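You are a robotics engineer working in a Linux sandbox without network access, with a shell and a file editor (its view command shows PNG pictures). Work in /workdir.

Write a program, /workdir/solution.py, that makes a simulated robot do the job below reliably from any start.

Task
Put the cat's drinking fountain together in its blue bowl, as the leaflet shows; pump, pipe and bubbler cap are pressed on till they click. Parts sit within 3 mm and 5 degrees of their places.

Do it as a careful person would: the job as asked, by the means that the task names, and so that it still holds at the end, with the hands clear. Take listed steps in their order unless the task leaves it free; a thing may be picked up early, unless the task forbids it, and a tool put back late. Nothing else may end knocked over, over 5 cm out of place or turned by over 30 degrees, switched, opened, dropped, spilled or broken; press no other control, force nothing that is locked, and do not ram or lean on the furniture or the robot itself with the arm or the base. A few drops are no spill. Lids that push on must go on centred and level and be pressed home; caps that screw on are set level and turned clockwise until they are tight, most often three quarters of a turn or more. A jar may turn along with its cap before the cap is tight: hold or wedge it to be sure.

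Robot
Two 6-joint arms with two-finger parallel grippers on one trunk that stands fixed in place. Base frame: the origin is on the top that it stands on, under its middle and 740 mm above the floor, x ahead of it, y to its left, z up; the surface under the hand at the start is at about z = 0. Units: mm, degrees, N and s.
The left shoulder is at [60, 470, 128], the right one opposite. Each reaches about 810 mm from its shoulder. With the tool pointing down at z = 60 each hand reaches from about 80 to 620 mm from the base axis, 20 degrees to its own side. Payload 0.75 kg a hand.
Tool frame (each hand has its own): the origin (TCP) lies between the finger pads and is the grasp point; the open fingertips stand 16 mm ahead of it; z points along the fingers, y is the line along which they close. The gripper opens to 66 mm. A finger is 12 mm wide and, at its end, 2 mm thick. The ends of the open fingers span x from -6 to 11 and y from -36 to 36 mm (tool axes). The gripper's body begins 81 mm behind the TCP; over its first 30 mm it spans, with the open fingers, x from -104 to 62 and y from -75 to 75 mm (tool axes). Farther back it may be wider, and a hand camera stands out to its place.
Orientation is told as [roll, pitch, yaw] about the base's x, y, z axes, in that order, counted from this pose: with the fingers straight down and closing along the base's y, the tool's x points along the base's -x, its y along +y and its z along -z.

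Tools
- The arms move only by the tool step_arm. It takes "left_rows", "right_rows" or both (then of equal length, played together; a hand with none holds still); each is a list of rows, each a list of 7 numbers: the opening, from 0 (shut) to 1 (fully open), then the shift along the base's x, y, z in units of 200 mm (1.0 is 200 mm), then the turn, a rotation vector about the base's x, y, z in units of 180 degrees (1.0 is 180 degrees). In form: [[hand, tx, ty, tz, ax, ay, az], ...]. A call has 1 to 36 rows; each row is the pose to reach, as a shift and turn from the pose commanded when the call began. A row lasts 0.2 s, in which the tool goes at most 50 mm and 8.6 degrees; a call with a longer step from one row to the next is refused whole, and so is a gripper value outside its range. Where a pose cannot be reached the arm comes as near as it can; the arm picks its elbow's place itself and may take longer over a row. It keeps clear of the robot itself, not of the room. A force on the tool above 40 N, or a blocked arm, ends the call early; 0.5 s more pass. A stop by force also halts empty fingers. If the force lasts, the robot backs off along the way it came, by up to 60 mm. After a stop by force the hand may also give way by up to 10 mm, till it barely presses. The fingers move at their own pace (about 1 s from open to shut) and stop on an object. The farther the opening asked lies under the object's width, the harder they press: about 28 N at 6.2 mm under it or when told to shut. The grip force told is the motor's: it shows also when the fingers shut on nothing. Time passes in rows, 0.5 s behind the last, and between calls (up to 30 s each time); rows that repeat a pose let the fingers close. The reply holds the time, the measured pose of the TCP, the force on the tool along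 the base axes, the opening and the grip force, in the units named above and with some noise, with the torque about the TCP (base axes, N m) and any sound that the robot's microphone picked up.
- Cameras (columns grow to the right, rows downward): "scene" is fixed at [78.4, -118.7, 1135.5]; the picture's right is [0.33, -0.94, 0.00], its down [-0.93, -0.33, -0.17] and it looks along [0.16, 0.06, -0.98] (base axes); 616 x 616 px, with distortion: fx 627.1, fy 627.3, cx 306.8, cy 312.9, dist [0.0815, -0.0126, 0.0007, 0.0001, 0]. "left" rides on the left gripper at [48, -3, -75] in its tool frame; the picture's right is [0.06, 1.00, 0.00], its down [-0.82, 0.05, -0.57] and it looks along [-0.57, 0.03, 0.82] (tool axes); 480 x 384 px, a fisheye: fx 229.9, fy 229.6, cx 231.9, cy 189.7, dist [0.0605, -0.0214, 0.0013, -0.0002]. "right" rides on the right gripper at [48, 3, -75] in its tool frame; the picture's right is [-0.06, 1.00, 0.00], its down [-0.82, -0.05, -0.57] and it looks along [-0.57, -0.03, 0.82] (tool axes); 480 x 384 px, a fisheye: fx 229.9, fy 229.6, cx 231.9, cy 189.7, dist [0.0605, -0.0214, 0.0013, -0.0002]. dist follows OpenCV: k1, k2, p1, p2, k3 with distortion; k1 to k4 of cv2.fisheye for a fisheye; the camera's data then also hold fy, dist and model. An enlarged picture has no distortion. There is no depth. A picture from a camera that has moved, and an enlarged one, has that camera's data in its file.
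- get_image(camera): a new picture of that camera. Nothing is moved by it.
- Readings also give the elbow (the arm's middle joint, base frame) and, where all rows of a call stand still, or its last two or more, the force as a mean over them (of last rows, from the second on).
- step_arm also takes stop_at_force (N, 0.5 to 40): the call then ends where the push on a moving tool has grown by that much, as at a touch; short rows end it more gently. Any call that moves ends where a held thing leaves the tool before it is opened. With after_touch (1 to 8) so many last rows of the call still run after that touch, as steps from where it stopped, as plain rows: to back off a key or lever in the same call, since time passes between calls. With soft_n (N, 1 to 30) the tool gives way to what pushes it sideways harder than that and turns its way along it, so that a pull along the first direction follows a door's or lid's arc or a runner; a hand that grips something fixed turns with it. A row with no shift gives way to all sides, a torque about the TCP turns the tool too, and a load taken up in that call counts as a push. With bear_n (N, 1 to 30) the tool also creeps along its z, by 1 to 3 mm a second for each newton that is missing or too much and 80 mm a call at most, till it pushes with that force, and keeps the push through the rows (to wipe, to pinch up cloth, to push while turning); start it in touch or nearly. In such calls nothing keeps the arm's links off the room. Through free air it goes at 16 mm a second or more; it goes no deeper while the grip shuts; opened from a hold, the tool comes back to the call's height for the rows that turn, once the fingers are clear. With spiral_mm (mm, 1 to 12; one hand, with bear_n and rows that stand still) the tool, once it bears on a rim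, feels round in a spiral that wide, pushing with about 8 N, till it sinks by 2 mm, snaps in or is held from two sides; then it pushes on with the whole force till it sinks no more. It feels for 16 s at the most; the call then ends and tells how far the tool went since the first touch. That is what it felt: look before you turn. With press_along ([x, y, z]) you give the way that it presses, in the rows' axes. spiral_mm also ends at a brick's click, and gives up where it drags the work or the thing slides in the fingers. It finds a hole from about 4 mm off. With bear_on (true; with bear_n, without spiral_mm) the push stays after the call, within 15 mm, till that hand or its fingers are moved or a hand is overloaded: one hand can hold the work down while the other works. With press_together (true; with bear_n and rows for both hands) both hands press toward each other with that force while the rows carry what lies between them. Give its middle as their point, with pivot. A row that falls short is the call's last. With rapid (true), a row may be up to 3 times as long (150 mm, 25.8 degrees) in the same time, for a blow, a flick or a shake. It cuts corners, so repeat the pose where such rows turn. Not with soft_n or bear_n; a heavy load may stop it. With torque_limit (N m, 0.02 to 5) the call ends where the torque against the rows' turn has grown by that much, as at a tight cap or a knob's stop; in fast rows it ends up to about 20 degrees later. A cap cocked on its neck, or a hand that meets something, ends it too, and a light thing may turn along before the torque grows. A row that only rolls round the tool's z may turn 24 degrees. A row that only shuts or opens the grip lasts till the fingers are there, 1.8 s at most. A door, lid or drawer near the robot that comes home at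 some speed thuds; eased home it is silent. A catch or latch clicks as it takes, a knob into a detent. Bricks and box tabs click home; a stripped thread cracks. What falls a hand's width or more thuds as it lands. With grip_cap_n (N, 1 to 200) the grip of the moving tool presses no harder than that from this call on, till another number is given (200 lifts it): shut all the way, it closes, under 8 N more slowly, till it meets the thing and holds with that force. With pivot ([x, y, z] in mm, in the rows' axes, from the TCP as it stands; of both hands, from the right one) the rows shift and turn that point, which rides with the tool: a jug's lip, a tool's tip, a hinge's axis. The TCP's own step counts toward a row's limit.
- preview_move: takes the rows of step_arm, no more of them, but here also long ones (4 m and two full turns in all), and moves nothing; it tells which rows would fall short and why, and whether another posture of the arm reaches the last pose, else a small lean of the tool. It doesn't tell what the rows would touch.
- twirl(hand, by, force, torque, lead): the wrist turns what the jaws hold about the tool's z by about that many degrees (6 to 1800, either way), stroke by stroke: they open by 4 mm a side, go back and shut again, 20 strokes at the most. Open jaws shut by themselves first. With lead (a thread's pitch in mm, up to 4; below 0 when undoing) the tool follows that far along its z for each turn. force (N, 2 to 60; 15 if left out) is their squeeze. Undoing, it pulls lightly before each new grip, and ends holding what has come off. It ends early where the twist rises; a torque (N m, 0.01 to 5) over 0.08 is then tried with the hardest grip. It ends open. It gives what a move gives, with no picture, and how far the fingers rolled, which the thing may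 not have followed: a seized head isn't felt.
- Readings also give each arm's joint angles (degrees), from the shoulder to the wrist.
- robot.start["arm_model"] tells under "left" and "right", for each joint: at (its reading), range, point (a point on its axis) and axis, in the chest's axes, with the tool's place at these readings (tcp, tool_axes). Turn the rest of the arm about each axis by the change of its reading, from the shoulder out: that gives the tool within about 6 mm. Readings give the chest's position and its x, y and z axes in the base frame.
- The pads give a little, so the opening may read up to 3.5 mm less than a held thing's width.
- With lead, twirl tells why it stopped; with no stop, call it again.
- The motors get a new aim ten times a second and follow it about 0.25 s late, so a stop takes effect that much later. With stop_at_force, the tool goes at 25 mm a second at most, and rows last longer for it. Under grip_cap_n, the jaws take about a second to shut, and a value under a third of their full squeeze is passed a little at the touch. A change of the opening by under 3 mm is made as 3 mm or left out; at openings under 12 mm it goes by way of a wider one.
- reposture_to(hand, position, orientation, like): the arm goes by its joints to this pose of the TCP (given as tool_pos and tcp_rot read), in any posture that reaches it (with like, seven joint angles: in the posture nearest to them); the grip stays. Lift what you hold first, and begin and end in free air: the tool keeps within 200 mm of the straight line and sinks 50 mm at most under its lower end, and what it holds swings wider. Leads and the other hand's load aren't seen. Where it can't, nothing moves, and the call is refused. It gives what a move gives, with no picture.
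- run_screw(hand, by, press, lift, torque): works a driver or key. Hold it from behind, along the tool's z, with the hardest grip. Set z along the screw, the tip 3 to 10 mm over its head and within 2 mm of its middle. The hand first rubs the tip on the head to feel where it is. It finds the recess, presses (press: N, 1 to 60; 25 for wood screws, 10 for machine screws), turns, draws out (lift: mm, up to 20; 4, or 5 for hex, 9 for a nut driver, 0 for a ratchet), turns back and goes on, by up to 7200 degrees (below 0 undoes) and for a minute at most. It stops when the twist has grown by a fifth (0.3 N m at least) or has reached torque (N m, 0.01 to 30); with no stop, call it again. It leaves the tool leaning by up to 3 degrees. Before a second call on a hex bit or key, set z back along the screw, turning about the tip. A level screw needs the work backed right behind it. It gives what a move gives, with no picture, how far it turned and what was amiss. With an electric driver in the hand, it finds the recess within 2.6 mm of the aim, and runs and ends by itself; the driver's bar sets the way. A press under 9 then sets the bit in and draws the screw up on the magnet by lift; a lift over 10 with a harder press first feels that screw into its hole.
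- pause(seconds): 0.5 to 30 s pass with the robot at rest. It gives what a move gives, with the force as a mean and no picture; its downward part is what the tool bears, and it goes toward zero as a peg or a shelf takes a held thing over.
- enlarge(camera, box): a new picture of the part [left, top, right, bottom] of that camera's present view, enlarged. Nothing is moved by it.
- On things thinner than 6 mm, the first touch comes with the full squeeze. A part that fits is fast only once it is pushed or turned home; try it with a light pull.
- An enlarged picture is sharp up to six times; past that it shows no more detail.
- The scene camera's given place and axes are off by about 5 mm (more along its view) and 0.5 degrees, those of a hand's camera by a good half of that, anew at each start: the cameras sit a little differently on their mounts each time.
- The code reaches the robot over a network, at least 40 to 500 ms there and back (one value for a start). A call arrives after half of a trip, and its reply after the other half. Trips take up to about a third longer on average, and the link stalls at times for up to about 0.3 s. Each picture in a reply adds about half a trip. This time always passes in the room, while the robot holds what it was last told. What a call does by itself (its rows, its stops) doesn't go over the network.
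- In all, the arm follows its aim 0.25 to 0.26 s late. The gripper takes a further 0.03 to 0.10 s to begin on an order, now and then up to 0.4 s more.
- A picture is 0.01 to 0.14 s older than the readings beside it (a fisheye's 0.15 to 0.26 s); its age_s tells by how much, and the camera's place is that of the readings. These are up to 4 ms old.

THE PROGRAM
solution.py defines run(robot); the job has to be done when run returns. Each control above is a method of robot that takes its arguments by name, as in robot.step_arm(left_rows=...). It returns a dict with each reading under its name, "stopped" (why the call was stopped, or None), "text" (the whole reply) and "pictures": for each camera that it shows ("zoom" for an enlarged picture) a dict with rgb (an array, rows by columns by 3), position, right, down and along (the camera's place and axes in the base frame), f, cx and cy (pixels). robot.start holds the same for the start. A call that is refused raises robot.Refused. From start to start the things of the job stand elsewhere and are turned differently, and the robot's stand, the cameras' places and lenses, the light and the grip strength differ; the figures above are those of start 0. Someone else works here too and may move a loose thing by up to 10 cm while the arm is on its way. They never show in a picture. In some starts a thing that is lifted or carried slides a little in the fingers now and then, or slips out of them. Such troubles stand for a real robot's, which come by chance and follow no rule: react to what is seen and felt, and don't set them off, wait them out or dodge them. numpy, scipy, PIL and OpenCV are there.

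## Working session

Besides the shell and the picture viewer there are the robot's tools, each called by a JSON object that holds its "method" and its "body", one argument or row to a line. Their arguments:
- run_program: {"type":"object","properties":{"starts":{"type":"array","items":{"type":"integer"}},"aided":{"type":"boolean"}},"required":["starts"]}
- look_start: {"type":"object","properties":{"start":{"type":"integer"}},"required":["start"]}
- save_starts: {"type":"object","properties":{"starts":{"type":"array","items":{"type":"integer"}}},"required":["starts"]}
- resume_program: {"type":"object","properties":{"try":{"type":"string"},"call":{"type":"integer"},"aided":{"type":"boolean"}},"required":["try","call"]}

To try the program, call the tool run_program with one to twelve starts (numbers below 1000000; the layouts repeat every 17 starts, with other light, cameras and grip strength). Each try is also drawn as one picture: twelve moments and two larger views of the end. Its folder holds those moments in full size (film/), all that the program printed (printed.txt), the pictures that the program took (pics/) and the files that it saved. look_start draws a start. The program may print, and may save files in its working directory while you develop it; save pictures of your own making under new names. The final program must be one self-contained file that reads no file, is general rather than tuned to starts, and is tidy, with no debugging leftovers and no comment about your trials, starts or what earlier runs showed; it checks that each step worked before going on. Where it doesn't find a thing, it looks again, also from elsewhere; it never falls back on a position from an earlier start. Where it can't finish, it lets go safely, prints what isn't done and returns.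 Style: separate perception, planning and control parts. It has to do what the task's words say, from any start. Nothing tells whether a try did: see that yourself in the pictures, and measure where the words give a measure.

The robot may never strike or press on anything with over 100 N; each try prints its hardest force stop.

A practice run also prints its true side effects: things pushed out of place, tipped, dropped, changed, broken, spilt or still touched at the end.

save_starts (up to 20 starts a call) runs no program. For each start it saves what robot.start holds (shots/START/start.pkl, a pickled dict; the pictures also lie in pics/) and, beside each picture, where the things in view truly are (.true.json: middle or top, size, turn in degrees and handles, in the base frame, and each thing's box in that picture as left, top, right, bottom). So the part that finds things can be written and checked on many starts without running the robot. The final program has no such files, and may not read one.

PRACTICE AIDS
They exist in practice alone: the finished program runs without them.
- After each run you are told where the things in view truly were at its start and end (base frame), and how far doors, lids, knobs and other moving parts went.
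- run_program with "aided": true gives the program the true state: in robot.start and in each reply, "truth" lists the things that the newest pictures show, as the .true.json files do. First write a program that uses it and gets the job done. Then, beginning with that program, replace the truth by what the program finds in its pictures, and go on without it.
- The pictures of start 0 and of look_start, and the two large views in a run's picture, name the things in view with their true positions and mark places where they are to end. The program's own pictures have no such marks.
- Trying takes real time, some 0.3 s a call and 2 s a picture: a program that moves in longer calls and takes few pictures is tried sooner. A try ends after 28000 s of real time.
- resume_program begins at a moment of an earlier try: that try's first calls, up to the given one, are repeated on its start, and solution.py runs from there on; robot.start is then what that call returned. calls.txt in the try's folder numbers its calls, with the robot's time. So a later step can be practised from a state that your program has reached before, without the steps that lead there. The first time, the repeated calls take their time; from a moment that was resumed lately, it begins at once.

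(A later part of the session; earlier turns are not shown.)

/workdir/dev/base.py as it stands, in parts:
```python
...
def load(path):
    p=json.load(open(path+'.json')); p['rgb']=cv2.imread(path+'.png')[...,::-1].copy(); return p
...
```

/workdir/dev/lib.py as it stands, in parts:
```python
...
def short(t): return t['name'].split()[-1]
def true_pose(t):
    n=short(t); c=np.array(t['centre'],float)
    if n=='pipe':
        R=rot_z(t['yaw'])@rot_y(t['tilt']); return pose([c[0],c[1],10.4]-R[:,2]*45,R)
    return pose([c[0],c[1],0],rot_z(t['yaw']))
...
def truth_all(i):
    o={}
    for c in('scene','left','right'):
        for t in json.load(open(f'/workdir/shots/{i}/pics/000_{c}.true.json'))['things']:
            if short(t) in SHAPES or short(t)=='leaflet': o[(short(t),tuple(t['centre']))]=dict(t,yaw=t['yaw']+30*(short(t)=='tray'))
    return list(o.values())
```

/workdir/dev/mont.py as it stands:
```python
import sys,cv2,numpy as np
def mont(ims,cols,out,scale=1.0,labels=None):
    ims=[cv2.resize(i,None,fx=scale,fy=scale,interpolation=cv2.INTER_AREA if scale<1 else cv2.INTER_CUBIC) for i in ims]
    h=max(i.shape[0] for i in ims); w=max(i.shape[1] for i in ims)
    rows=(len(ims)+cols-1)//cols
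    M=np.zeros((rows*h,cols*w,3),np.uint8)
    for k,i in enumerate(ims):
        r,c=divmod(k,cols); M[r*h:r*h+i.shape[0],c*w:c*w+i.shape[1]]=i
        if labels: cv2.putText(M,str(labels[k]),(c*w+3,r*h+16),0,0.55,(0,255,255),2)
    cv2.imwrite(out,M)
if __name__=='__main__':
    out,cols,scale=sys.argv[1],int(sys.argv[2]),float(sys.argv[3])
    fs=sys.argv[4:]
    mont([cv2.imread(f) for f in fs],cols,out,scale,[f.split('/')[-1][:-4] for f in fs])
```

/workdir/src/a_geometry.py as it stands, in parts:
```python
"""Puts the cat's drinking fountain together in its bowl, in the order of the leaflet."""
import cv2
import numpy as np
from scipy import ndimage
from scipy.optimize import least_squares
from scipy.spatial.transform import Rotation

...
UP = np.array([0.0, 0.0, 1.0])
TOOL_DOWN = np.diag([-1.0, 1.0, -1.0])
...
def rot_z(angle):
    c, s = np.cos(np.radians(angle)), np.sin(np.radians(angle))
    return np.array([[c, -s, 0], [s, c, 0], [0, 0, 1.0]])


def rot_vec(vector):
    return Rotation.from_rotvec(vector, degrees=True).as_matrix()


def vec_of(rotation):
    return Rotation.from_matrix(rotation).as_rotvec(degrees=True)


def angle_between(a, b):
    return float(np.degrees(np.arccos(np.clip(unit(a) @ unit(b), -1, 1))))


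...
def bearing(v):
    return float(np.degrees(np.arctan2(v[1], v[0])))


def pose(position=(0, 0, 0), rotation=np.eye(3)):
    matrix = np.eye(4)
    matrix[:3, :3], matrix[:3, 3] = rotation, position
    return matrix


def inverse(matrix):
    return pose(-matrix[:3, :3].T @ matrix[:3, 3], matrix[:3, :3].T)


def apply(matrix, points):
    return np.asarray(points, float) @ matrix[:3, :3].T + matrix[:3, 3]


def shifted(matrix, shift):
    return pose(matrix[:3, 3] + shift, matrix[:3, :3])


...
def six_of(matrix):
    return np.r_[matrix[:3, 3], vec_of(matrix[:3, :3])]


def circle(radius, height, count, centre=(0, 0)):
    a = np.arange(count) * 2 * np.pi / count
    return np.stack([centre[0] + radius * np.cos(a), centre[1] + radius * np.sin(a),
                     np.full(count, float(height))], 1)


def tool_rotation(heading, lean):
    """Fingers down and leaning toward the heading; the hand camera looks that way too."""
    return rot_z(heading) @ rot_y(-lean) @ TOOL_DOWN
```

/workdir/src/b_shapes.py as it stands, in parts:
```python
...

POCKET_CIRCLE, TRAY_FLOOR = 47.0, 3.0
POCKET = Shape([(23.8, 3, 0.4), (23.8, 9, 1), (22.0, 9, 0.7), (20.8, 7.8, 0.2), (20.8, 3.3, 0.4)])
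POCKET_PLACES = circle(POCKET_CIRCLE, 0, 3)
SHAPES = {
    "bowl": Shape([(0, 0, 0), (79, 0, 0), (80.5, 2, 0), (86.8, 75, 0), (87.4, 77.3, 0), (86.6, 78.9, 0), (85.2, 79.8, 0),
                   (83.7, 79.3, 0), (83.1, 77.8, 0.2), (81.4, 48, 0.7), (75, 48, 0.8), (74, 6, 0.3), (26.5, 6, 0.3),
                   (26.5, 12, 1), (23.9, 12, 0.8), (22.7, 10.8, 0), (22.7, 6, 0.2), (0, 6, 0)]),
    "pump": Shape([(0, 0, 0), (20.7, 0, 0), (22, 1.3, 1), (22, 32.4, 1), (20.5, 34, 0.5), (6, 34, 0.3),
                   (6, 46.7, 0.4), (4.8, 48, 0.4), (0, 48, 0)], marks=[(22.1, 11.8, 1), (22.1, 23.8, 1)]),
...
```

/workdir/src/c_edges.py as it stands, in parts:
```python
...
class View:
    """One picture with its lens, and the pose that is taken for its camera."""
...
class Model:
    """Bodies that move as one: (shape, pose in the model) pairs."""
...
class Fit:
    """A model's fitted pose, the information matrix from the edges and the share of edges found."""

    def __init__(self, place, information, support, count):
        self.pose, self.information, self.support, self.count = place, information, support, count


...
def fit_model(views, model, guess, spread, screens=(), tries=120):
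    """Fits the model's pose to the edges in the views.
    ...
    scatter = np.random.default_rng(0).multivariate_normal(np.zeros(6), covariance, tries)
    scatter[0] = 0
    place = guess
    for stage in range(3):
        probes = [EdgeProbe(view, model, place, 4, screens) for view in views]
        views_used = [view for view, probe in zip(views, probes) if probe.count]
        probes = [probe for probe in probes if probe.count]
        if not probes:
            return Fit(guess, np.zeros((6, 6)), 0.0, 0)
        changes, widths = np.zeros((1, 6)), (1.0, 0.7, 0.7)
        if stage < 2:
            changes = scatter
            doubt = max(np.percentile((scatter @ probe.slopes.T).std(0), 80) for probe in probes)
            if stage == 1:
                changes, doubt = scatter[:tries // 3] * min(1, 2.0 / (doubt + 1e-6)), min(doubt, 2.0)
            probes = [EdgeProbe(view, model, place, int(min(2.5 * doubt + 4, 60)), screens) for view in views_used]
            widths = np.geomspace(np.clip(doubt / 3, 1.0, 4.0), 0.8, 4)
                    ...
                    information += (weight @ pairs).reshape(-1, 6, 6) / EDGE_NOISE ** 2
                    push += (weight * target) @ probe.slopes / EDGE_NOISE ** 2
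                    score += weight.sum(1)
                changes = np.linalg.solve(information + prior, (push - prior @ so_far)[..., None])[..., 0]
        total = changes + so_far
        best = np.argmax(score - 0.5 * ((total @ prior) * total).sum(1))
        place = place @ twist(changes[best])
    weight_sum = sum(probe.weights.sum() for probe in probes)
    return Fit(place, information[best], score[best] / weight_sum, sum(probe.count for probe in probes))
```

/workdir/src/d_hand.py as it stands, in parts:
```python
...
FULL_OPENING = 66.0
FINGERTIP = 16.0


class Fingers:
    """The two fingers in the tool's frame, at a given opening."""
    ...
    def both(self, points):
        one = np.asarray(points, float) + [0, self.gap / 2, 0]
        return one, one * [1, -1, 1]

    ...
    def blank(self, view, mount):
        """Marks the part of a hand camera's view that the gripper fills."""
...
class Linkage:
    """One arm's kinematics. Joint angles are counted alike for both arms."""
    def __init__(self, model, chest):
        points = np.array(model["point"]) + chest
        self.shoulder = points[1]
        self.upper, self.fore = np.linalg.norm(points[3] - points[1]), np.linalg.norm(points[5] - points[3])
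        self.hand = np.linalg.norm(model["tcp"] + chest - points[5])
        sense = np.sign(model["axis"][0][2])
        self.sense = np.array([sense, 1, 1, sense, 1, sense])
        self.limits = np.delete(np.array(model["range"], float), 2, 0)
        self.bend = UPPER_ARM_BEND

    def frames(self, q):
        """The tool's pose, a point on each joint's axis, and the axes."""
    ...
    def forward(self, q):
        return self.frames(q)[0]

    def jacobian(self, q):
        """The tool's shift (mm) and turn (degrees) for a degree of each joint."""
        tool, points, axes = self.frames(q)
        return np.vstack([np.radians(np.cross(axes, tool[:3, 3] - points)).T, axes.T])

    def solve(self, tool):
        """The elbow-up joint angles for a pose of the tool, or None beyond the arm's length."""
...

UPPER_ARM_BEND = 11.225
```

View /workdir/tmp/a.png

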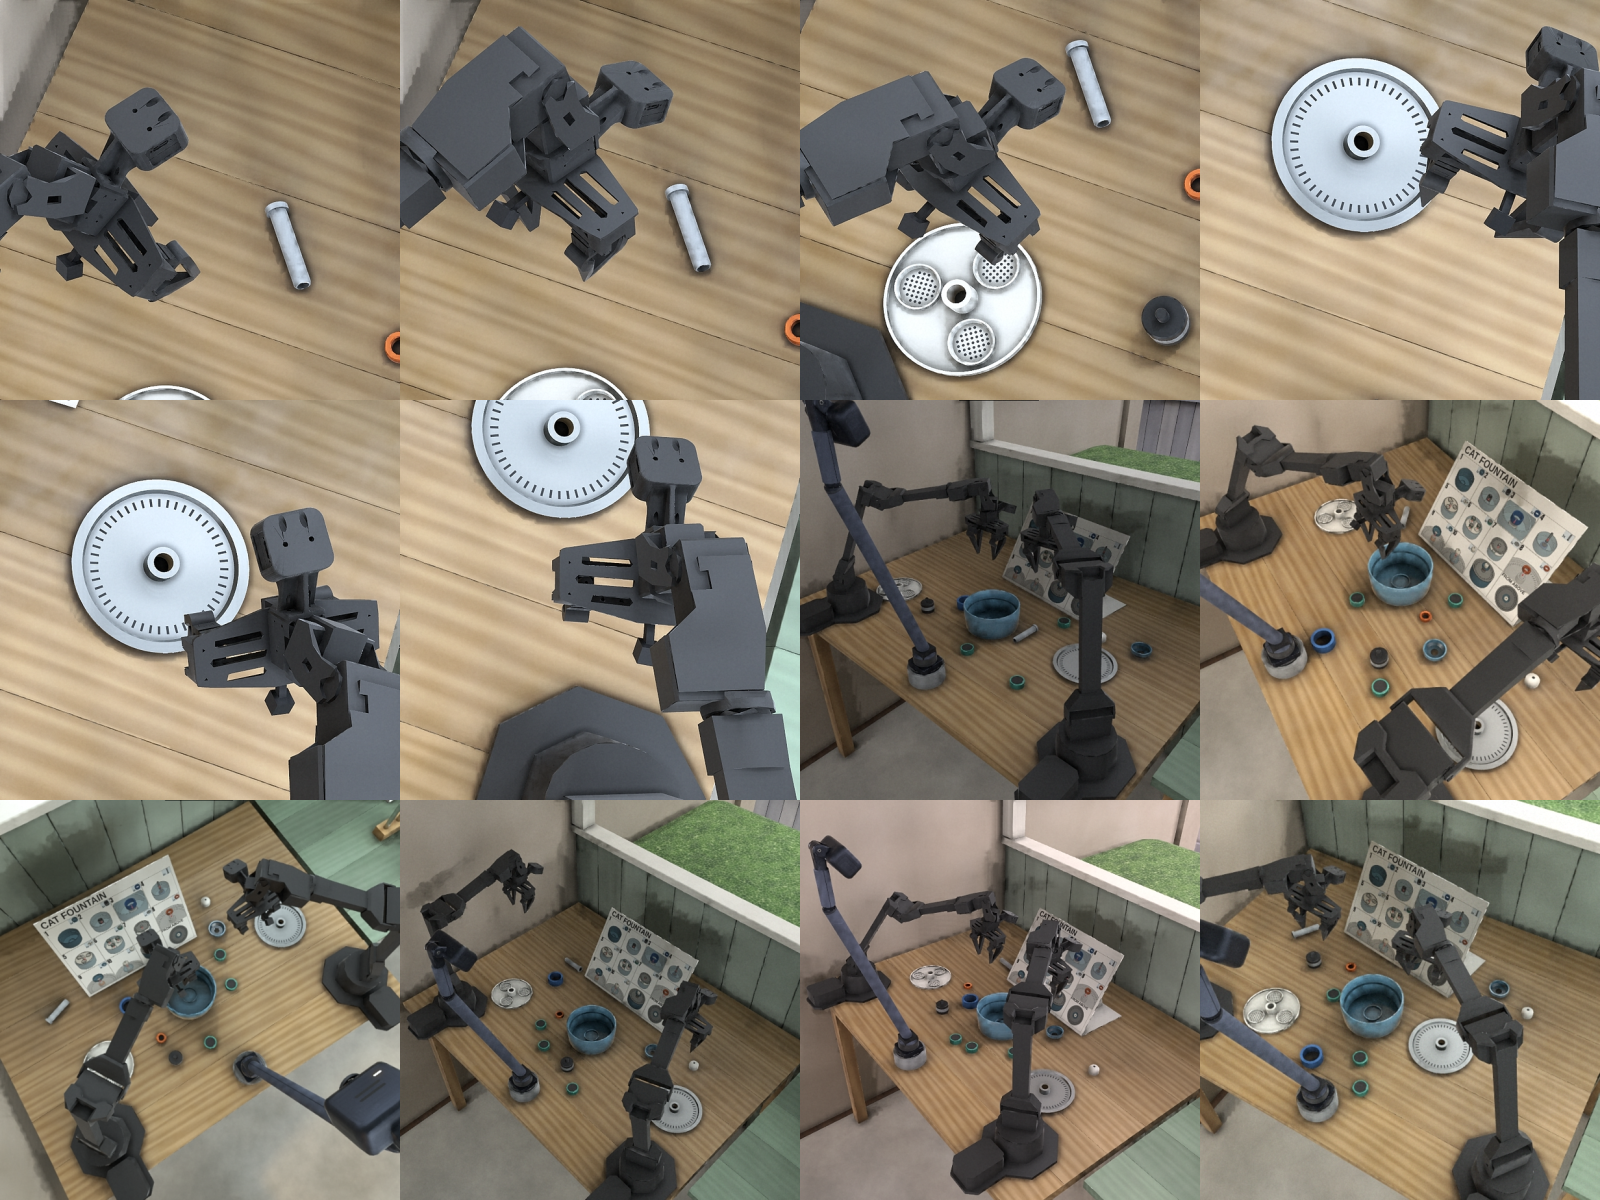

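```bash
cd /workdir/src; python - <<'E'
import re
s=open('a_geometry.py').read()
s=s.replace("import cv2\n","from itertools import product\n\nimport cv2\n").replace("from scipy.optimize import least_squares\n","from scipy.linalg import block_diag\n")
s=s.replace('''def circle(''','''def nudged(matrix, six):
    """The pose shifted and turned about its own origin, in the base's axes."""
    return pose(matrix[:3, 3] + six[:3], rot_vec(six[3:]) @ matrix[:3, :3])


def difference(target, matrix):
    """The shift and turn, in the base's axes, that nudge the pose to the target."""
    return np.r_[target[:3, 3] - matrix[:3, 3], vec_of(target[:3, :3] @ matrix[:3, :3].T)]


def carried(lever):
    """Maps a body's small shift and turn at one point to those at the end of the lever."""
    matrix = np.eye(6)
    matrix[:3, 3:] = np.radians(np.cross(np.eye(3), lever)).T
    return matrix


def circle(''')
open('a_geometry.py','w').write(s)

s=open('b_shapes.py').read()
s=s.replace('''

POCKET_CIRCLE''','''
    def distance(self, points):
        """How far the points are from the body's surface."""
        flat = np.stack([np.hypot(points[:, 0], points[:, 1]), points[:, 2]], 1)[:, None] - self.start
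        side = self.end - self.start
        t = np.clip((flat * side).sum(2) / (side * side).sum(1), 0, 1)
        distance = np.linalg.norm(flat - t[..., None] * side, axis=2).min(1)
        for shape, place in self.fittings:
            distance = np.minimum(distance, shape.distance(points - place))
        return distance


POCKET_CIRCLE''')
open('b_shapes.py','w').write(s)

s=open('c_edges.py').read()
s=s.replace('''    """A model's fitted pose, the information matrix from the edges and the share of edges found."""

    def __init__(self, place, information, support, count):
        self.pose, self.information, self.support, self.count = place, information, support, count
''','''    """A model's fitted pose, the edges' information and pull there, and the share of edges found."""

    def __init__(self, place, information, pull, support, count):
        self.pose, self.information, self.pull = place, information, pull
        self.support, self.count = support, count
''')
s=s.replace("return Fit(guess, np.zeros((6, 6)), 0.0, 0)","return Fit(guess, np.zeros((6, 6)), np.zeros(6), 0.0, 0)")
s=s.replace("return Fit(place, information[best], score[best] / weight_sum, sum(probe.count for probe in probes))",
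"return Fit(place, information[best], prior @ total[best], score[best] / weight_sum,\n               sum(probe.count for probe in probes))")
open('c_edges.py','w').write(s)

s=open('d_hand.py').read()
s=s.replace("FINGERTIP = 16.0\n","FINGERTIP = 16.0\nUPPER_ARM_BEND = 11.225\n").replace("\n\nUPPER_ARM_BEND = 11.225\n\n","XX").rstrip()
if s.endswith("UPPER_ARM_BEND = 11.225"): s=s[:-len("UPPER_ARM_BEND = 11.225")].rstrip()
s=s.replace("        self.bend = UPPER_ARM_BEND\n","").replace("self.bend","UPPER_ARM_BEND")
s=s.replace('''        return np.array([heading, slope - inner - UPPER_ARM_BEND, inner + outer + UPPER_ARM_BEND, bearing(m[:, 2]),
                         np.degrees(np.arccos(np.clip(m[2, 2], -1, 1))), bearing([-m[2, 0], m[2, 1]])])''',
'''        return np.array([heading, slope - inner - UPPER_ARM_BEND, inner + outer + UPPER_ARM_BEND,
                         bearing(m[:, 2]), angle_between(m[:, 2], UP), bearing([-m[2, 0], m[2, 1]])])

    def loads(self, q):
        """The arm's own weight on each joint, in the hand's weight times a metre."""
        tool, points, axes = self.frames(q)
        masses = ((points[2], 0.39, 2), (points[3], 0.26, 3), (tool[:3, 3] - 100 * tool[:3, 2], 1.0, 6))
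        return sum(mass * (np.cross(UP, place - points) * axes).sum(1) * (np.arange(6) < joints)
                   for place, mass, joints in masses) / 1000''')
open('d_hand.py','w').write(s+"\n")
E
cat > e_world.py <<'E'


# ======================================================================================
# Perception: where the things are, and how far the arms' readings are off.
# ======================================================================================

SIDES = ("left", "right")


class Thing:
    """A part, or an assembly of parts, at a pose in the base frame."""

    def __init__(self, kind, place):
        self.kind, self.pose = kind, place
        self.model = Model([(SHAPES[kind], pose())])


class World:
    """One Kalman filter over the things' poses and both arms' reading errors.

    An arm's errors are offsets and sag in its joints, offsets of its stand and of its hand,
    and a small remainder that belongs to the present posture alone.
    """

    REMAINDER = np.array([0.4, 0.4, 0.5, 0.15, 0.15, 0.1])
    ARM_SPREAD = np.r_[REMAINDER, [1.5] * 6, [0.5, 0.5, 2.0, 2.0], [2.0, 2.0, 1.5, 0.3, 0.3], [1.0] * 3, [0.3] * 3]

    def __init__(self, links):
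        self.links, self.things = links, []
        count = len(self.ARM_SPREAD)
        self.span = {side: slice(i * count, (i + 1) * count) for i, side in enumerate(SIDES)}
        self.errors = {side: np.zeros(count) for side in SIDES}
        self.covariance = np.diag(np.tile(self.ARM_SPREAD, 2) ** 2)
        self.leaflet = None

    def effects(self, side, q):
        """The shift and turn of the tool for a unit of each of the arm's errors."""
        link = self.links[side]
        tool, joints = link.forward(q), link.jacobian(q)
        return np.hstack([np.eye(6), joints, (joints * link.loads(q))[:, 1:5],
                          carried(tool[:3, 3] - link.shoulder)[:, :5], np.kron(np.eye(2), tool[:3, :3])])

    def tool(self, side, q):
        """Where the tool truly is at these joint readings."""
        return nudged(self.links[side].forward(q), self.effects(side, q) @ self.errors[side])

    def joints(self, side, tool):
        """The joint readings that truly bring the tool to a pose, or None."""
        q = self.links[side].solve(tool)
        for _ in range(2):
            if q is not None:
                q = self.links[side].solve(nudged(tool, -self.effects(side, q) @ self.errors[side]))
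        return q

    def moved(self, side, change):
        """Lets go of the remainder as the posture changes."""
        keep = np.exp(-np.abs(change).max() / 25)
        index = np.arange(6) + self.span[side].start
        self.errors[side][:6] *= keep
        self.covariance[index] *= keep
        self.covariance[:, index] *= keep
        self.covariance[index, index] += (1 - keep ** 2) * self.REMAINDER ** 2

    def index(self, thing):
        return np.arange(6) + 2 * len(self.ARM_SPREAD) + 6 * self.things.index(thing)

    def add(self, thing, spread):
        self.things.append(thing)
        self.covariance = block_diag(self.covariance, np.diag(np.square(spread)))

    def remove(self, thing):
        index = self.index(thing)
        self.covariance = np.delete(np.delete(self.covariance, index, 0), index, 1)
        self.things.remove(thing)

    def doubt(self, thing, spread):
        """Allows for the thing having moved by about this much."""
        index = self.index(thing)
        self.covariance[index, index] += np.square(spread)

    def sensitivity(self, view, thing):
        """How the thing's pose, as seen in a hand's view and in its own axes, hangs on the state."""
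        rows = np.zeros((6, len(self.covariance)))
        rows[:, self.index(thing)] = np.eye(6)
        lever = thing.pose[:3, 3] - view.tool[:3, 3]
        rows[:, self.span[view.side]] = -carried(lever) @ self.effects(view.side, view.q)
        return np.kron(np.eye(2), thing.pose[:3, :3].T) @ rows

    def expected_spread(self, view, thing):
        rows = self.sensitivity(view, thing)
        return rows @ self.covariance @ rows.T + fit_bias(view, thing.model, thing.pose)

    def update(self, view, thing, fit, gate=30.0):
        """Takes in a fit of the thing to the view, unless it is too unlikely."""
        rows = self.sensitivity(view, thing)
        spread = self.expected_spread(view, thing)
        damping = np.linalg.inv(np.eye(6) + fit.information @ spread)
        push = damping @ (fit.information @ six_of(inverse(thing.pose) @ fit.pose) + fit.pull)
        if push @ spread @ push > gate:
            return False
        link = self.covariance @ rows.T
        change = link @ push
        self.covariance -= link @ damping @ fit.information @ link.T
        self.covariance = (self.covariance + self.covariance.T) / 2
        for side in SIDES:
            self.errors[side] += change[self.span[side]]
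        for other in self.things:
            other.pose = nudged(other.pose, change[self.index(other)])
        self.place_view(view)
        return True

    def place_view(self, view):
        """Gives a hand camera's view the pose that suits the present estimate."""
        view.tool = self.tool(view.side, view.q)
        view.pose = view.tool @ view.mount


def fit_bias(view, model, place):
    """The covariance of what a fit gets wrong however many edges it finds: above all, the range."""
    ray = apply(inverse(place), view.pose[:3, 3])
    distance, radius = np.linalg.norm(ray), max(shape.radius for shape, _ in model.bodies)
    blur = 0.1 + 0.25 * distance / view.focal[0]
    return block_diag(np.outer(ray, ray) * (blur / radius) ** 2 + np.eye(3) * blur ** 2,
                      np.eye(3) * np.degrees(blur / radius) ** 2)
E
cat > h_plan.py <<'E'


# ======================================================================================
# Planning: room for the arm, grasps and routes.
# ======================================================================================

def block_points(corners, spacing):
    """Points on the faces of a block, from its 2 x 2 x 2 corners."""
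    corners = np.array(corners, float).reshape(2, 2, 2, 3)
    lengths = [np.linalg.norm(np.diff(corners, axis=axis), axis=3).max() for axis in range(3)]
    steps = np.array(list(product(*(np.linspace(0, 1, int(length / spacing) + 2) for length in lengths))))
    steps = steps[(steps % 1 == 0).any(1)]
    return np.einsum("ni,nj,nk,ijkc->nc", *(np.stack([1 - t, t], 1) for t in steps.T), corners)


def finger_points(lower, upper, spacing):
    """Points on a piece of finger between two (x range, y range, z) sections."""
    return block_points([(x, y, z) for xs, ys, z in (lower, upper) for x in xs for y in ys], spacing)


class Hull:
    """Points on the gripper, in the tool's frame, each with the room that it must be given."""

    FINGER = np.vstack([finger_points(((-3.5, 8.5), (0, 2), 16), ((-10, 12), (2, 8), -2), 3.5),
                        finger_points(((-10, 12), (2, 8), -2), ((-25, 24), (6, 25), -40), 8),
                        finger_points(((-25, 27), (6, 29), -40), ((-33, 27), (7, 38), -81), 14)])
    BODY = np.vstack([block_points(list(product(*ranges)), 16) for ranges in (
        ((-38, 38), (-75, 75), (-115, -81)),
        ((36, 62), (-16, 16), (-95, -64)),
        ((-104, -38), (-25, 25), (-115, -81)),
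        ((-130, -50), (-25, 25), (-160, -115)))])

    def __init__(self, gap, load=None):
        self.points = np.vstack([*Fingers(gap).both(self.FINGER), self.BODY])
        self.room = np.interp(-self.points[:, 2], [-16, 0, 40, 81], [0.5, 2, 5, 9])
        if load is not None:
            shape, place = load
            rims = np.vstack([circle(radius, height, int(8 + radius / 2)) for radius, height in shape.start])
            self.points = np.vstack([self.points, apply(place, rims)])
            self.room = np.r_[self.room, np.zeros(len(rims))]


LEAFLET_WIDTH, LEAFLET_HEIGHT, LEAFLET_DEPTH, LEAFLET_LEAN = 420.0, 265.0, 193.0, 27.0
STAND_RADIUS, POST_RADIUS, WALL_Y = 50.0, 70.0, 680.0
PLATE_RADIUS, PLATE_HEIGHT, POST_HEIGHT = 105.0, 22.0, 170.0


def column_distance(points, centre, radius, height):
    return np.maximum(np.hypot(points[:, 0] - centre[0], points[:, 1] - centre[1]) - radius, points[:, 2] - height)


def leaflet_distance(points, place):
    """Distance to the wedge that the leaflet fills; its origin is the middle of its front edge."""
    x, y, z = apply(inverse(place), points).T
    lean = np.radians(LEAFLET_LEAN)
    beyond = np.stack([z * np.sin(lean) - x * np.cos(lean), np.abs(y) - LEAFLET_WIDTH / 2,
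                       z - LEAFLET_HEIGHT, x - LEAFLET_DEPTH])
    return np.where(beyond.max(0) > 0, np.linalg.norm(np.maximum(beyond, 0), axis=0), beyond.max(0))


class Space:
    """Tells how much room an arm has in a posture."""

    AMPLE = 30.0

    def __init__(self, world, side, ignore=()):
        self.world, self.side, self.link = world, side, world.links[side]
        self.bodies = [(shape, thing.pose @ place) for thing in world.things if thing not in ignore
                       for shape, place in thing.model.bodies]

    def clearance(self, points, room):
        distance = np.minimum(points[:, 2], WALL_Y - points[:, 1])
        distance = np.minimum(distance, column_distance(points, (0, 0), STAND_RADIUS + 10, 600))
        for link in self.world.links.values():
            distance = np.minimum(distance, column_distance(points, link.shoulder, PLATE_RADIUS, PLATE_HEIGHT))
            distance = np.minimum(distance, column_distance(points, link.shoulder, POST_RADIUS, POST_HEIGHT))
        if self.world.leaflet is not None:
            distance = np.minimum(distance, leaflet_distance(points, self.world.leaflet) - 8)
        least = min(self.AMPLE, (distance - room).min())
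        for shape, place in self.bodies:
            local = apply(inverse(place), points)
            near = column_distance(local, (0, 0), shape.radius, shape.height) - room < least
            if near.any():
                least = min(least, (shape.distance(local[near]) - room[near]).min())
        return least

    def room(self, q, hull):
        tool, joints, _ = self.link.frames(q)
        spine = np.vstack([np.linspace(joints[2], joints[3], 8), apply(tool, np.outer([-165, -135], UP))])
        return self.clearance(np.vstack([apply(tool, hull.points), spine]), np.r_[hull.room, [52.0] * len(spine)])

    def strain(self, q):
        """A cost for a stretched arm, a straight wrist and joints near their stops; inf beyond them."""
        if q is None:
            return np.inf
        margins = np.minimum(q - self.link.limits[:, 0], self.link.limits[:, 1] - q)
        margins = np.r_[margins, (q[2] - UPPER_ARM_BEND - 10) / 2, q[4] - 12]
        return np.inf if margins.min() < 4 else (np.maximum(0, 1 - margins / 22) ** 2).sum() * 6

    def cost(self, tool, hull, heights):
        """What speaks against taking the tool straight through these heights over a pose."""
        postures = [self.link.solve(shifted(tool, UP * height)) for height in heights]
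        strain = max(self.strain(q) for q in postures)
        if strain == np.inf or np.abs(postures[-1] - postures[0]).max() > 90:
            return np.inf
        least = np.inf
        for q in postures:
            least = min(least, self.room(q, hull))
            if least < 0:
                return np.inf
        return strain + 3 * max(0, 1 - least / 10) ** 2

    def route(self, start, goal, hull):
        """Postures that lead from start to goal with room to spare, or with the most that is found."""
        def raised(q, height):
            higher = self.link.solve(shifted(self.link.forward(q), UP * height))
            near = self.strain(higher) < np.inf and np.abs(higher - q).max() < 90
            return higher if near else q - [0, height / 8, 0, 0, 0, 0]

        def folded(q):
            return np.array([q[0], min(q[1], -20), 85, q[3] / 2, np.clip(q[4], 30, 100), q[5]])

        routes = [[start, goal]]
        for height in (50, 110, 180, 260):
            first, last = raised(start, height), raised(goal, height)
            routes += [[start, first, goal], [start, last, goal], [start, first, last, goal]]
        routes.append([start, raised(start, 60), folded(start), folded(goal), raised(goal, 60), goal])
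        ends = self.room(start, hull), self.room(goal, hull)
        best, best_lack = None, np.inf
        for route in routes:
            path = spaced(route, self.link, 20, 8)
            steps = np.arange(len(path))
            needed = np.minimum(np.minimum(ends[0] + 3 * steps, ends[1] + 3 * steps[::-1]) - 1, 22)
            lack = -np.inf
            for q, need in zip(path, needed):
                lack = max(lack, need - self.room(q, hull))
                if lack >= best_lack:
                    break
            if lack < best_lack:
                best, best_lack = route, lack
            if best_lack <= 0:
                break
        return best


def spaced(route, link, shift, turn):
    """Postures along a route, so close that the tool's steps keep within the shift and the turn."""
    path = [route[0]]
    for a, b in zip(route, route[1:]):
        speeds = np.abs([link.jacobian(q) @ (b - a) for q in np.linspace(a, b, 5)])
        count = max(np.linalg.norm(speeds[:, :3], axis=1).max() / shift,
                    np.linalg.norm(speeds[:, 3:], axis=1).max() / turn)
        path += list(np.linspace(a, b, int(count) + 2)[1:])
    return path


class Hold:
    """How a part is taken: the height of the pinch on it, its width there and the grip's force."""

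    def __init__(self, height, width, force=200.0):
        self.height, self.width, self.force = height, width, force
        self.opening = min(FULL_OPENING, width + 16)


HOLDS = {"pump": Hold(18, 44), "sleeve": Hold(13, 59, 5), "pipe": Hold(74, 18), "tray": Hold(14, 30),
         "pod": Hold(10.5, 40), "dish": Hold(9, 32), "ring": Hold(4.5, 32, 8), "cup": Hold(13.5, 58),
         "cap": Hold(7, 32)}
HOVER = 55.0


class Grasp:
    """An arm, the tool's pose in the part's frame, and the part's poses where it is taken and left."""

    def __init__(self, side, grip, source, target, cost):
        self.side, self.grip, self.source, self.target, self.cost = side, grip, source, target, cost


def is_lying(place):
    return abs(place[2, 2]) < 0.5


def spun(place, spin):
    return place @ pose(rotation=rot_z(spin))


def grip_pose(kind, angle, lying):
    """The tool in the part's frame, at an angle to the part's axis, pinching it across that axis."""
    pinch = [2.5, 0, FINGERTIP - (6.0 if lying else 2.0)]
    return pose(UP * HOLDS[kind].height, tool_rotation(0, angle)) @ pose(-np.array(pinch))


def spins_for(place):
    """The turns of a part about its own axis that leave a grip's closing line level."""
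    if is_lying(place):
        return bearing(place[2, :2]) + np.array([0, 180])
    return np.arange(0, 360, 15)


def best_pose(space, places, grip, hull, heights):
    """Of the part's possible poses, with all their spins, the one that suits the grip best."""
    options = []
    for place in places:
        for spin in spins_for(place):
            part = spun(place, spin)
            q = space.link.solve(part @ grip)
            if space.strain(q) < np.inf:
                options.append((space.strain(q) + (q[3] / 90) ** 2 + 0.3 * (q[5] / 120) ** 2, part))
    best = (np.inf, None)
    for awkward, part in sorted(options, key=lambda option: option[0]):
        if awkward >= best[0]:
            break
        q = space.link.solve(part @ grip)
        cost = space.cost(part @ grip, hull, heights) - space.strain(q) + awkward
        if cost < best[0]:
            best = (cost, part)
    return best


def plan_grasp(world, thing, targets, rise, sides=SIDES):
    """The best way to bring a part to one of the targets, which it enters from the rise above."""
    hull, lying = Hull(HOLDS[thing.kind].opening), is_lying(thing.pose)
    angles = [(-63, 0), (-55, 0.3), (-70, 0.8), (-47, 1.5), (-75, 2)] if lying else [
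        (angle, (angle / 18) ** 2) for angle in (0, 6, -6, 12, -12, 18, -18, 24, -24, 30, -30, 36)]
    best = None
    for (angle, cost), side in product(angles, sides):
        if best and cost >= best.cost:
            break
        space, grip = Space(world, side, [thing]), grip_pose(thing.kind, angle, lying)
        taking, source = best_pose(space, [thing.pose], grip, hull, (0, 20, HOVER))
        if best and cost + taking >= best.cost or source is None:
            continue
        leaving, target = best_pose(space, targets, grip, hull, (0, rise / 2, rise + 25))
        if target is not None and (best is None or cost + taking + leaving < best.cost):
            best = Grasp(side, grip, source, target, cost + taking + leaving)
    return best
E
cat > k_arm.py <<'E'


# ======================================================================================
# Control: moving one arm precisely in spite of its soft joints, and taking its pictures.
# ======================================================================================

class Arm:
    """One arm with its gripper and camera.

    A joint sags under its load and sticks within a band of friction. Each move allows for both,
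    so the arm keeps track of where each joint's aim stands in its band: the slack.
    """

    SAG = np.array([0.0, 1.68, 1.54, 4.0, 3.3, 0.0])
    BAND = np.array([0.22, 0.09, 0.45, 0.10, 0.08, 0.33])
    BAND_GROWTH = np.array([0.0, 0.93, 0.0, 2.0, 2.5, 0.0])
    SCATTER = np.array([0.13, 0.20, 0.28, 0.12, 0.17, 0.20])
    MOST_ROWS = 36

    def __init__(self, robot, side, world):
        self.robot, self.side, self.world, self.link = robot, side, world, world.links[side]
        self.q, self.slack, self.opening, self.load = None, np.zeros(6), FULL_OPENING, None
        self.read(robot.start)
        view = View(robot.start["pictures"][side])
        self.given_mount = view.pose = inverse(self.link.forward(self.q)) @ view.pose
        self.lens = view
        fingers = fit_model([view], Fingers(self.gap), pose(), [2.5, 2.5, 2.5, 0.01, 0.01, 0.01], tries=300)
        self.mount = inverse(fingers.pose) @ self.given_mount

    def read(self, reply):
        key = self.side + "_"
        tool = pose(reply[key + "tool_pos"],
                    Rotation.from_euler("xyz", reply[key + "tcp_rot"], degrees=True).as_matrix() @ TOOL_DOWN)
        q = np.delete(reply[key + "joint angles"], 2) * self.link.sense
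        slopes = self.link.jacobian(q)
        q = q + np.linalg.solve(slopes.T @ slopes + 0.02 * np.eye(6), slopes.T @ difference(tool, self.link.forward(q)))
        if self.q is not None:
            self.world.moved(self.side, q - self.q)
        self.q, self.gap, self.reply = q, reply[key + "finger_gap"], reply

    @property
    def tool(self):
        return self.world.tool(self.side, self.q)

    def band(self, q):
        return self.BAND + self.BAND_GROWTH * np.abs(self.link.loads(q))

    def aim(self, q, slack):
        return self.link.forward(q - self.SAG * self.link.loads(q) + slack)

    def send(self, changes, **options):
        """Plays rows of shifts and turns from the present aim."""
        rows = [[float(self.opening / FULL_OPENING), *map(float, change / [200, 200, 200, 180, 180, 180])]
                for change in changes]
        self.read(self.robot.step_arm(**{self.side + "_rows": rows}, **options))
        return self.reply

    def follow(self, route, shift=34, turn=7, **options):
        """Takes the joints along a route of postures, easing into the last; joints at rest are relaxed."""
        path = spaced([self.q, *route], self.link, shift, turn)
        if np.linalg.norm(self.link.jacobian(path[-1]) @ (path[-1] - path[-2])) > 10:
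            path[-1:] = [path[-2] + (path[-1] - path[-2]) * share for share in (0.6, 0.9, 1.0)]
        ways = np.sign(np.diff(path, axis=0).round(6))
        aims = [self.aim(self.q, self.slack)] + [self.aim(q, way * self.band(q)) for q, way in zip(path[1:], ways)]
        index = 1
        while index < len(aims):
            step = difference(aims[index], aims[index - 1])
            if np.linalg.norm(step[:3]) > 48 or np.linalg.norm(step[3:]) > 8.3:
                aims.insert(index, nudged(aims[index - 1], step / 2))
            else:
                index += 1
        before = self.q
        for first in range(1, len(aims), self.MOST_ROWS):
            reply = self.send([difference(aim, aims[first - 1]) for aim in aims[first:first + self.MOST_ROWS]],
                              **options)
            if reply["stopped"]:
                self.slack = np.zeros(6)
                return False
        band = self.band(self.q)
        slack = np.clip(ways[-1] * band + path[-1] - self.q, -band, band)
        self.slack = np.where((self.q - before) * ways[-1] > 1.0, ways[-1] * band, slack)
        return True

    def steer(self, frame, target, tolerance, moves=4, **options):
        """Brings a frame that rides on the tool to a target, to within six tolerances if it can.

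        Every joint that moves adds some scatter, so each move uses only the joints that are worth it.
        Returns what is left of the way.
        """
        for _ in range(moves):
            now = self.tool @ frame
            way = difference(target, now) / tolerance
            if np.abs(way).max() <= 1:
                break
            slopes = carried(now[:3, 3] - self.tool[:3, 3]) @ self.link.jacobian(self.q) / tolerance[:, None]
            best, change = way @ way, None
            for used in map(np.array, product((False, True), repeat=6)):
                step = np.zeros(6)
                step[used] = np.linalg.solve(slopes[:, used].T @ slopes[:, used] + 0.02 * np.eye(used.sum()),
                                             slopes[:, used].T @ way)
                cost = ((way - slopes @ step) ** 2).sum() + ((slopes * self.SCATTER * used) ** 2).sum() * 0.7
                if cost < best - 1e-6:
                    best, change = cost, step
            if change is None:
                break
            if not self.follow(self.straight(frame, change), shift=14, turn=4, **options):
                break
        return difference(target, self.tool @ frame)

    def straight(self, frame, change):
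        """Postures that keep the frame on the straight line along which a change of the joints starts."""
        start, used = self.tool @ frame, change != 0
        way = carried(start[:3, 3] - self.tool[:3, 3]) @ self.link.jacobian(self.q) @ change
        if np.abs(change).max() < 2:
            return [self.q + change]
        q, route, weights = self.q.copy(), [], np.array([1, 1, 1, 1.5, 1.5, 1.5])
        for share in np.linspace(0, 1, int(np.linalg.norm(way[:3]) / 14) + 2)[1:]:
            for _ in range(3):
                tool = self.world.tool(self.side, q)
                now = tool @ frame
                slopes = (carried(now[:3, 3] - tool[:3, 3]) @ self.link.jacobian(q))[:, used] * weights[:, None]
                q[used] += np.linalg.solve(slopes.T @ slopes + 0.05 * np.eye(used.sum()),
                                           slopes.T @ (difference(nudged(start, way * share), now) * weights))
            route.append(q.copy())
        return route

    def grip(self, opening, **options):
        """Moves the fingers and waits for them."""
        self.opening = opening
        return self.send(np.zeros((3, 6)), **options)

    def bear(self, force, seconds, **options):
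        """Presses straight down with the force, and tells whether a click was heard."""
        reply = self.send(np.zeros((int(seconds / 0.2), 6)), bear_n=force, press_along=[0, 0, -1], **options)
        self.slack = self.band(self.q) * np.sign(np.linalg.lstsq(self.link.jacobian(self.q), -np.eye(6)[2],
                                                                 rcond=None)[0].round(2))
        return "click" in reply["text"]

    def look(self, points=None):
        """A picture from the hand's camera; enlarged round the points, if any are given."""
        if points is None:
            picture = self.robot.get_image(camera=self.side)["pictures"][self.side]
        else:
            pixels = self.lens.pixels(apply(inverse(self.tool @ self.mount), points))
            low, high = np.maximum(pixels.min(0), 0), np.minimum(pixels.max(0), self.lens.size)
            half = np.clip((high - low).max() / 2 + 8, 45, 160)
            middle = np.clip((low + high) / 2, half, self.lens.size - half)
            box = [int(value) for value in np.r_[middle - half, middle + half]]
            picture = self.robot.enlarge(camera=self.side, box=box)["pictures"]["zoom"]
        view = View(picture)
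        camera = self.link.forward(self.q) @ self.given_mount
        view.side, view.q = self.side, self.q
        view.mount = self.mount @ pose(rotation=camera[:3, :3].T @ view.pose[:3, :3])
        self.world.place_view(view)
        Fingers(self.gap).blank(view, view.mount)
        return view
E
cd ../dev; cat > t9.py <<'E'
from lib import *
import time
def world_of(i):
    st=pickle.load(open(f'../shots/{i}/start.pkl','rb'))
    w=World({s:Linkage(st['arm_model'][s],np.array(st['chest position'])) for s in SIDES})
    for t in truth_all(i):
        if short(t)=='leaflet':
            R=rot_z(t['yaw']+90); w.leaflet=pose([*t['centre'][:2],0]-R[:,0]*96.5,R)
        else: w.add(Thing(short(t),true_pose(t)),np.ones(6))
    return w
if __name__=='__main__':
  for i in range(17):
    w=world_of(i); B=[t for t in w.things if t.kind=='bowl']
    if not B: print(i,'no bowl'); continue
    B=B[0]; out=[]; t0=time.time()
    for kind,z,rise in (('pump',6,10),('sleeve',12,30),('pipe',40,15),('tray',48,84),('pod',51,10),('pod',51,10),('pod',51,10),('dish',75,57),('ring',95,37),('cup',105,27),('cap',116,16)):
        th=[t for t in w.things if t.kind==kind]
        if not th: out.append(kind+' -'); continue
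        th=th[0]; places=[pose([0,0,z])] if kind!='pod' else pk
        g=plan_grasp(w,th,[B.pose@p for p in places],rise)
        w.remove(th)
        if kind=='tray': pk=[pose(p+UP*51) for p in POCKET_PLACES]
        if kind=='pod' and g:
            j=np.argmin([np.linalg.norm((B.pose@p)[:3,3]-g.target[:3,3]) for p in pk]); B.model.bodies.append((SHAPES[kind],pk.pop(j)))
        elif kind!='pod': B.model.bodies.append((SHAPES[kind],places[0]))
        out.append(kind+(' NONE' if g is None else ' %s%d:%.1f'%(g.side[0],round(np.degrees(np.arctan2(g.grip[0,2],-g.grip[2,2]))),g.cost)))
    print(i,' '.join(out),'%.0fs'%(time.time()-t0),'' if w.leaflet is not None else 'noleaf')
E
OMP_NUM_THREADS=1 python t9.py
```

```text
0 pump l6:0.1 sleeve l0:0.7 pipe l-63:3.6 tray l12:0.6 pod r0:1.1 pod l6:1.3 pod r-6:2.3 dish r6:1.0 ring l12:3.2 cup r18:1.2 cap NONE 6s 
1 pump l0:0.0 sleeve l0:0.0 pipe NONE tray l6:0.1 pod r0:1.2 pod l0:1.1 pod r-18:3.8 dish r18:2.1 ring l0:2.6 cup r18:1.2 cap NONE 3s 
2 pump l12:3.6 sleeve NONE pipe l-63:4.1 tray l6:0.2 pod r12:2.4 pod l6:1.3 pod r30:6.4 dish r24:4.5 ring NONE cup r30:3.5 cap NONE 5s 
3 pump l0:0.0 sleeve l0:0.0 pipe l-75:5.2 tray l0:0.0 pod l0:1.1 pod r6:1.5 pod r24:5.5 dish r18:3.0 ring l-18:4.2 cup r24:2.0 cap NONE 4s 
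4 pump l0:0.0 sleeve l0:0.0 pipe NONE tray l6:0.1 pod r0:1.3 pod l0:1.2 pod r-18:3.4 dish r12:1.8 ring l0:2.4 cup r18:1.1 cap NONE 4s 
5 pump l0:0.1 sleeve l0:0.2 pipe l-63:3.5 tray l12:0.5 pod r0:1.1 pod l0:1.1 pod l0:1.2 dish r12:1.3 ring l6:2.9 cup r12:0.7 cap NONE 5s noleaf
6 pump l0:0.0 sleeve l0:0.0 pipe l-63:3.6 tray l6:0.1 pod l0:1.1 pod r12:2.1 pod r30:5.8 dish r24:3.6 ring l0:2.3 cup r24:2.4 cap NONE 4s 
7 pump l-6:0.5 sleeve l0:0.1 pipe l-63:3.3 tray l0:0.0 pod r12:1.9 pod l12:2.5 pod r30:5.9 dish r24:3.7 ring l0:2.1 cup r24:2.7 cap NONE 3s 
8 pump l6:1.4 sleeve l12:1.9 pipe l-63:3.9 tray l18:2.0 pod r0:1.1 pod r0:1.2 pod r-6:2.3 dish r6:0.7 ring l18:4.7 cup r6:0.2 cap NONE 5s 
9 pump l0:0.0 sleeve l0:0.3 pipe l-63:5.8 tray l6:0.1 pod r-18:3.3 pod r0:1.1 pod l6:1.5 dish r12:1.8 ring l0:2.4 cup r18:1.1 cap NONE 5s 
10 pump l0:0.1 sleeve l-6:2.3 pipe l-63:3.6 tray l12:0.5 pod r0:1.1 pod l0:1.1 pod r-6:2.5 dish r0:0.5 ring r6:3.7 cup r6:0.1 cap NONE 5s 
11 pump l0:0.0 sleeve l0:0.0 pipe l-63:3.4 tray l0:0.0 pod NONE pod r6:1.3 pod r-18:4.6 dish r18:2.8 ring l0:2.1 cup r18:1.9 cap NONE 3s 
12 pump l-6:1.7 sleeve l0:0.0 pipe NONE tray l6:0.1 pod r0:1.1 pod r-12:2.8 pod r-18:3.5 dish r12:1.9 ring l0:2.4 cup r18:1.2 cap NONE 5s 
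13 pump r-12:2.5 sleeve l6:0.9 pipe NONE tray l18:1.6 pod l0:1.3 pod r0:1.1 pod r-18:3.1 dish r12:1.5 ring l18:4.2 cup r12:0.9 cap NONE 5s 
14 pump l0:0.0 sleeve l0:0.0 pipe l-63:3.6 tray l0:0.0 pod r12:1.9 pod l0:1.1 pod r-24:5.8 dish r24:3.7 ring l0:2.1 cup r24:2.6 cap NONE 5s 
15 pump l0:0.1 sleeve l0:0.2 pipe NONE tray l12:0.5 pod l0:1.1 pod l-6:1.9 pod r6:1.3 dish r18:2.3 ring l6:3.0 cup r18:1.4 cap NONE 5s 
16 pump l0:0.0 sleeve l0:0.1 pipe NONE tray l6:0.1 pod r6:1.3 pod l0:1.1 pod r-18:3.9 dish r18:2.3 ring l0:2.4 cup r18:1.5 cap NONE 4s 
```

```bash
cd /workdir/dev; cat > t10.py <<'E'
from t9 import *
for i,kind in ((1,'pipe'),(4,'pipe'),(12,'pipe'),(13,'pipe'),(15,'pipe'),(16,'pipe'),(2,'sleeve'),(2,'ring'),(11,'pod')):
    w=world_of(i); th=[t for t in w.things if t.kind==kind][0]
    print(i,kind,th.pose[:3,3],'axis',th.pose[:3,2],'leaf',w.leaflet[:2,3],[(t.kind,(t.pose[:2,3]).round().tolist()) for t in w.things if t is not th and np.linalg.norm(t.pose[:2,3]-th.pose[:2,3])<190])
    if kind=='pipe':
      for side in SIDES:
        sp=Space(w,side,[th]); o=[]
        for a in (-47,-63,-75,63):
            g=grip_pose(kind,a,True)
            for s in spins_for(th.pose):
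                T=spun(th.pose,s)@g
                if T[2,2]<0:
                    q=sp.link.solve(T); o.append((a,None if q is None else (q.round().astype(int).tolist(),round(sp.room(q,Hull(34)),1))))
        print('    ',side,o)
E
OMP_NUM_THREADS=1 python t10.py
```

```text
1 pipe [366.8  -82.92  11.97] axis [-1.    0.09 -0.03] leaf [521.22  15.76] [('bowl', [300.0, 40.0]), ('pod', [452.0, -130.0]), ('ring', [444.0, 87.0])]
     left [(-47, ([-81, 49, 65, 50, 64, -98], np.float64(-8.7))), (-63, ([-76, 49, 57, 30, 67, -81], np.float64(-8.8))), (-75, ([-72, 52, 48, 16, 73, -71], np.float64(-7.9))), (63, ([-76, 49, 58, 30, 66, 98], np.float64(-8.7)))]
     right [(-47, ([78, 29, 104, -57, 57, 120], np.float64(-8.7))), (-63, ([72, 26, 101, -37, 52, 99], np.float64(-8.8))), (-75, ([66, 26, 97, -20, 53, 83], np.float64(-7.9))), (63, ([72, 26, 101, -37, 52, -80], np.float64(-8.7)))]
4 pipe [475.88 460.99  11.97] axis [ 0.36 -0.93 -0.03] leaf [476.51 101.68] []
     left [(-47, ([-23, 49, 65, 31, 100, -139], np.float64(-60.6))), (-63, ([-20, 39, 76, 22, 85, -137], np.float64(-32.6))), (-75, ([-16, 33, 84, 14, 74, -132], np.float64(-18.4))), (63, ([-20, 40, 75, 22, 85, 43], np.float64(-90.4)))]
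     right [(-47, None), (-63, None), (-75, None), (63, None)]
12 pipe [431.22 -18.97  11.97] axis [ 0.02  1.   -0.03] leaf [475.56 -67.63] [('bowl', [305.0, 30.0]), ('pod', [338.0, -117.0])]
     left [(-47, ([-36, 35, 92, -61, 42, 99], np.float64(-15.2))), (-63, ([-40, 36, 82, -31, 47, 69], np.float64(-7.9))), (-75, ([-44, 40, 72, -15, 58, 54], np.float64(-6.9))), (63, ([-40, 36, 83, -31, 47, -110], np.float64(-8.9)))]
     right [(-47, None), (-63, None), (-75, None), (63, None)]
13 pipe [461.35 299.91  11.97] axis [-0.05 -1.   -0.03] leaf [498.51  30.68] [('ring', [357.0, 145.0])]
     left [(-47, ([-45, 52, 60, 32, 101, -135], np.float64(-19.3))), (-63, ([-41, 42, 71, 22, 86, -134], np.float64(-9.3))), (-75, ([-38, 36, 79, 14, 76, -129], np.float64(-3.3))), (63, ([-42, 43, 70, 22, 87, 46], np.float64(-10.2)))]
     right [(-47, None), (-63, None), (-75, None), (63, None)]
15 pipe [267.84 227.55  11.97] axis [ 0.51 -0.86 -0.03] leaf [530.37  97.35] [('sleeve', [188.0, 158.0]), ('tray', [225.0, 362.0]), ('pod', [204.0, 74.0]), ('ring', [374.0, 200.0]), ('pump', [433.0, 321.0])]
     left [(-47, ([-53, 49, 66, 4, 111, -174], np.float64(-9.0))), (-63, ([-53, 36, 81, 3, 91, -174], np.float64(-8.7))), (-75, ([-52, 28, 93, 2, 76, -174], np.float64(-7.2))), (63, ([-53, 37, 80, 3, 91, 5], np.float64(-9.0)))]
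     right [(-47, ([58, 70, 23, 43, 69, -73], np.float64(-9.0))), (-63, None), (-75, None), (63, None)]
16 pipe [569.43 397.38  11.97] axis [-0.59 -0.81 -0.03] leaf [477.51  53.68] []
     left [(-47, ([-33, 34, 93, 53, 63, -117], np.float64(-43.3))), (-63, ([-28, 31, 91, 34, 58, -100], np.float64(-39.5))), (-75, ([-23, 31, 88, 19, 59, -86], np.float64(-35.0))), (63, ([-28, 31, 91, 34, 58, 79], np.float64(-39.6)))]
     right [(-47, None), (-63, None), (-75, None), (63, None)]
2 sleeve [99. -3.  0.] axis [0. 0. 1.] leaf [526.63  -7.05] [('pod', [235.0, 72.0]), ('pump', [193.0, -124.0])]
2 ring [363. -72.   0.] axis [0. 0. 1.] leaf [526.63  -7.05] [('bowl', [369.0, 63.0]), ('pod', [459.0, -72.0]), ('cup', [322.0, -175.0]), ('pump', [193.0, -124.0])]
11 pod [100.  58.   0.] axis [0. 0. 1.] leaf [456.56  75.37] [('bowl', [248.0, 80.0]), ('sleeve', [52.0, 156.0]), ('pump', [185.0, 223.0])]
```

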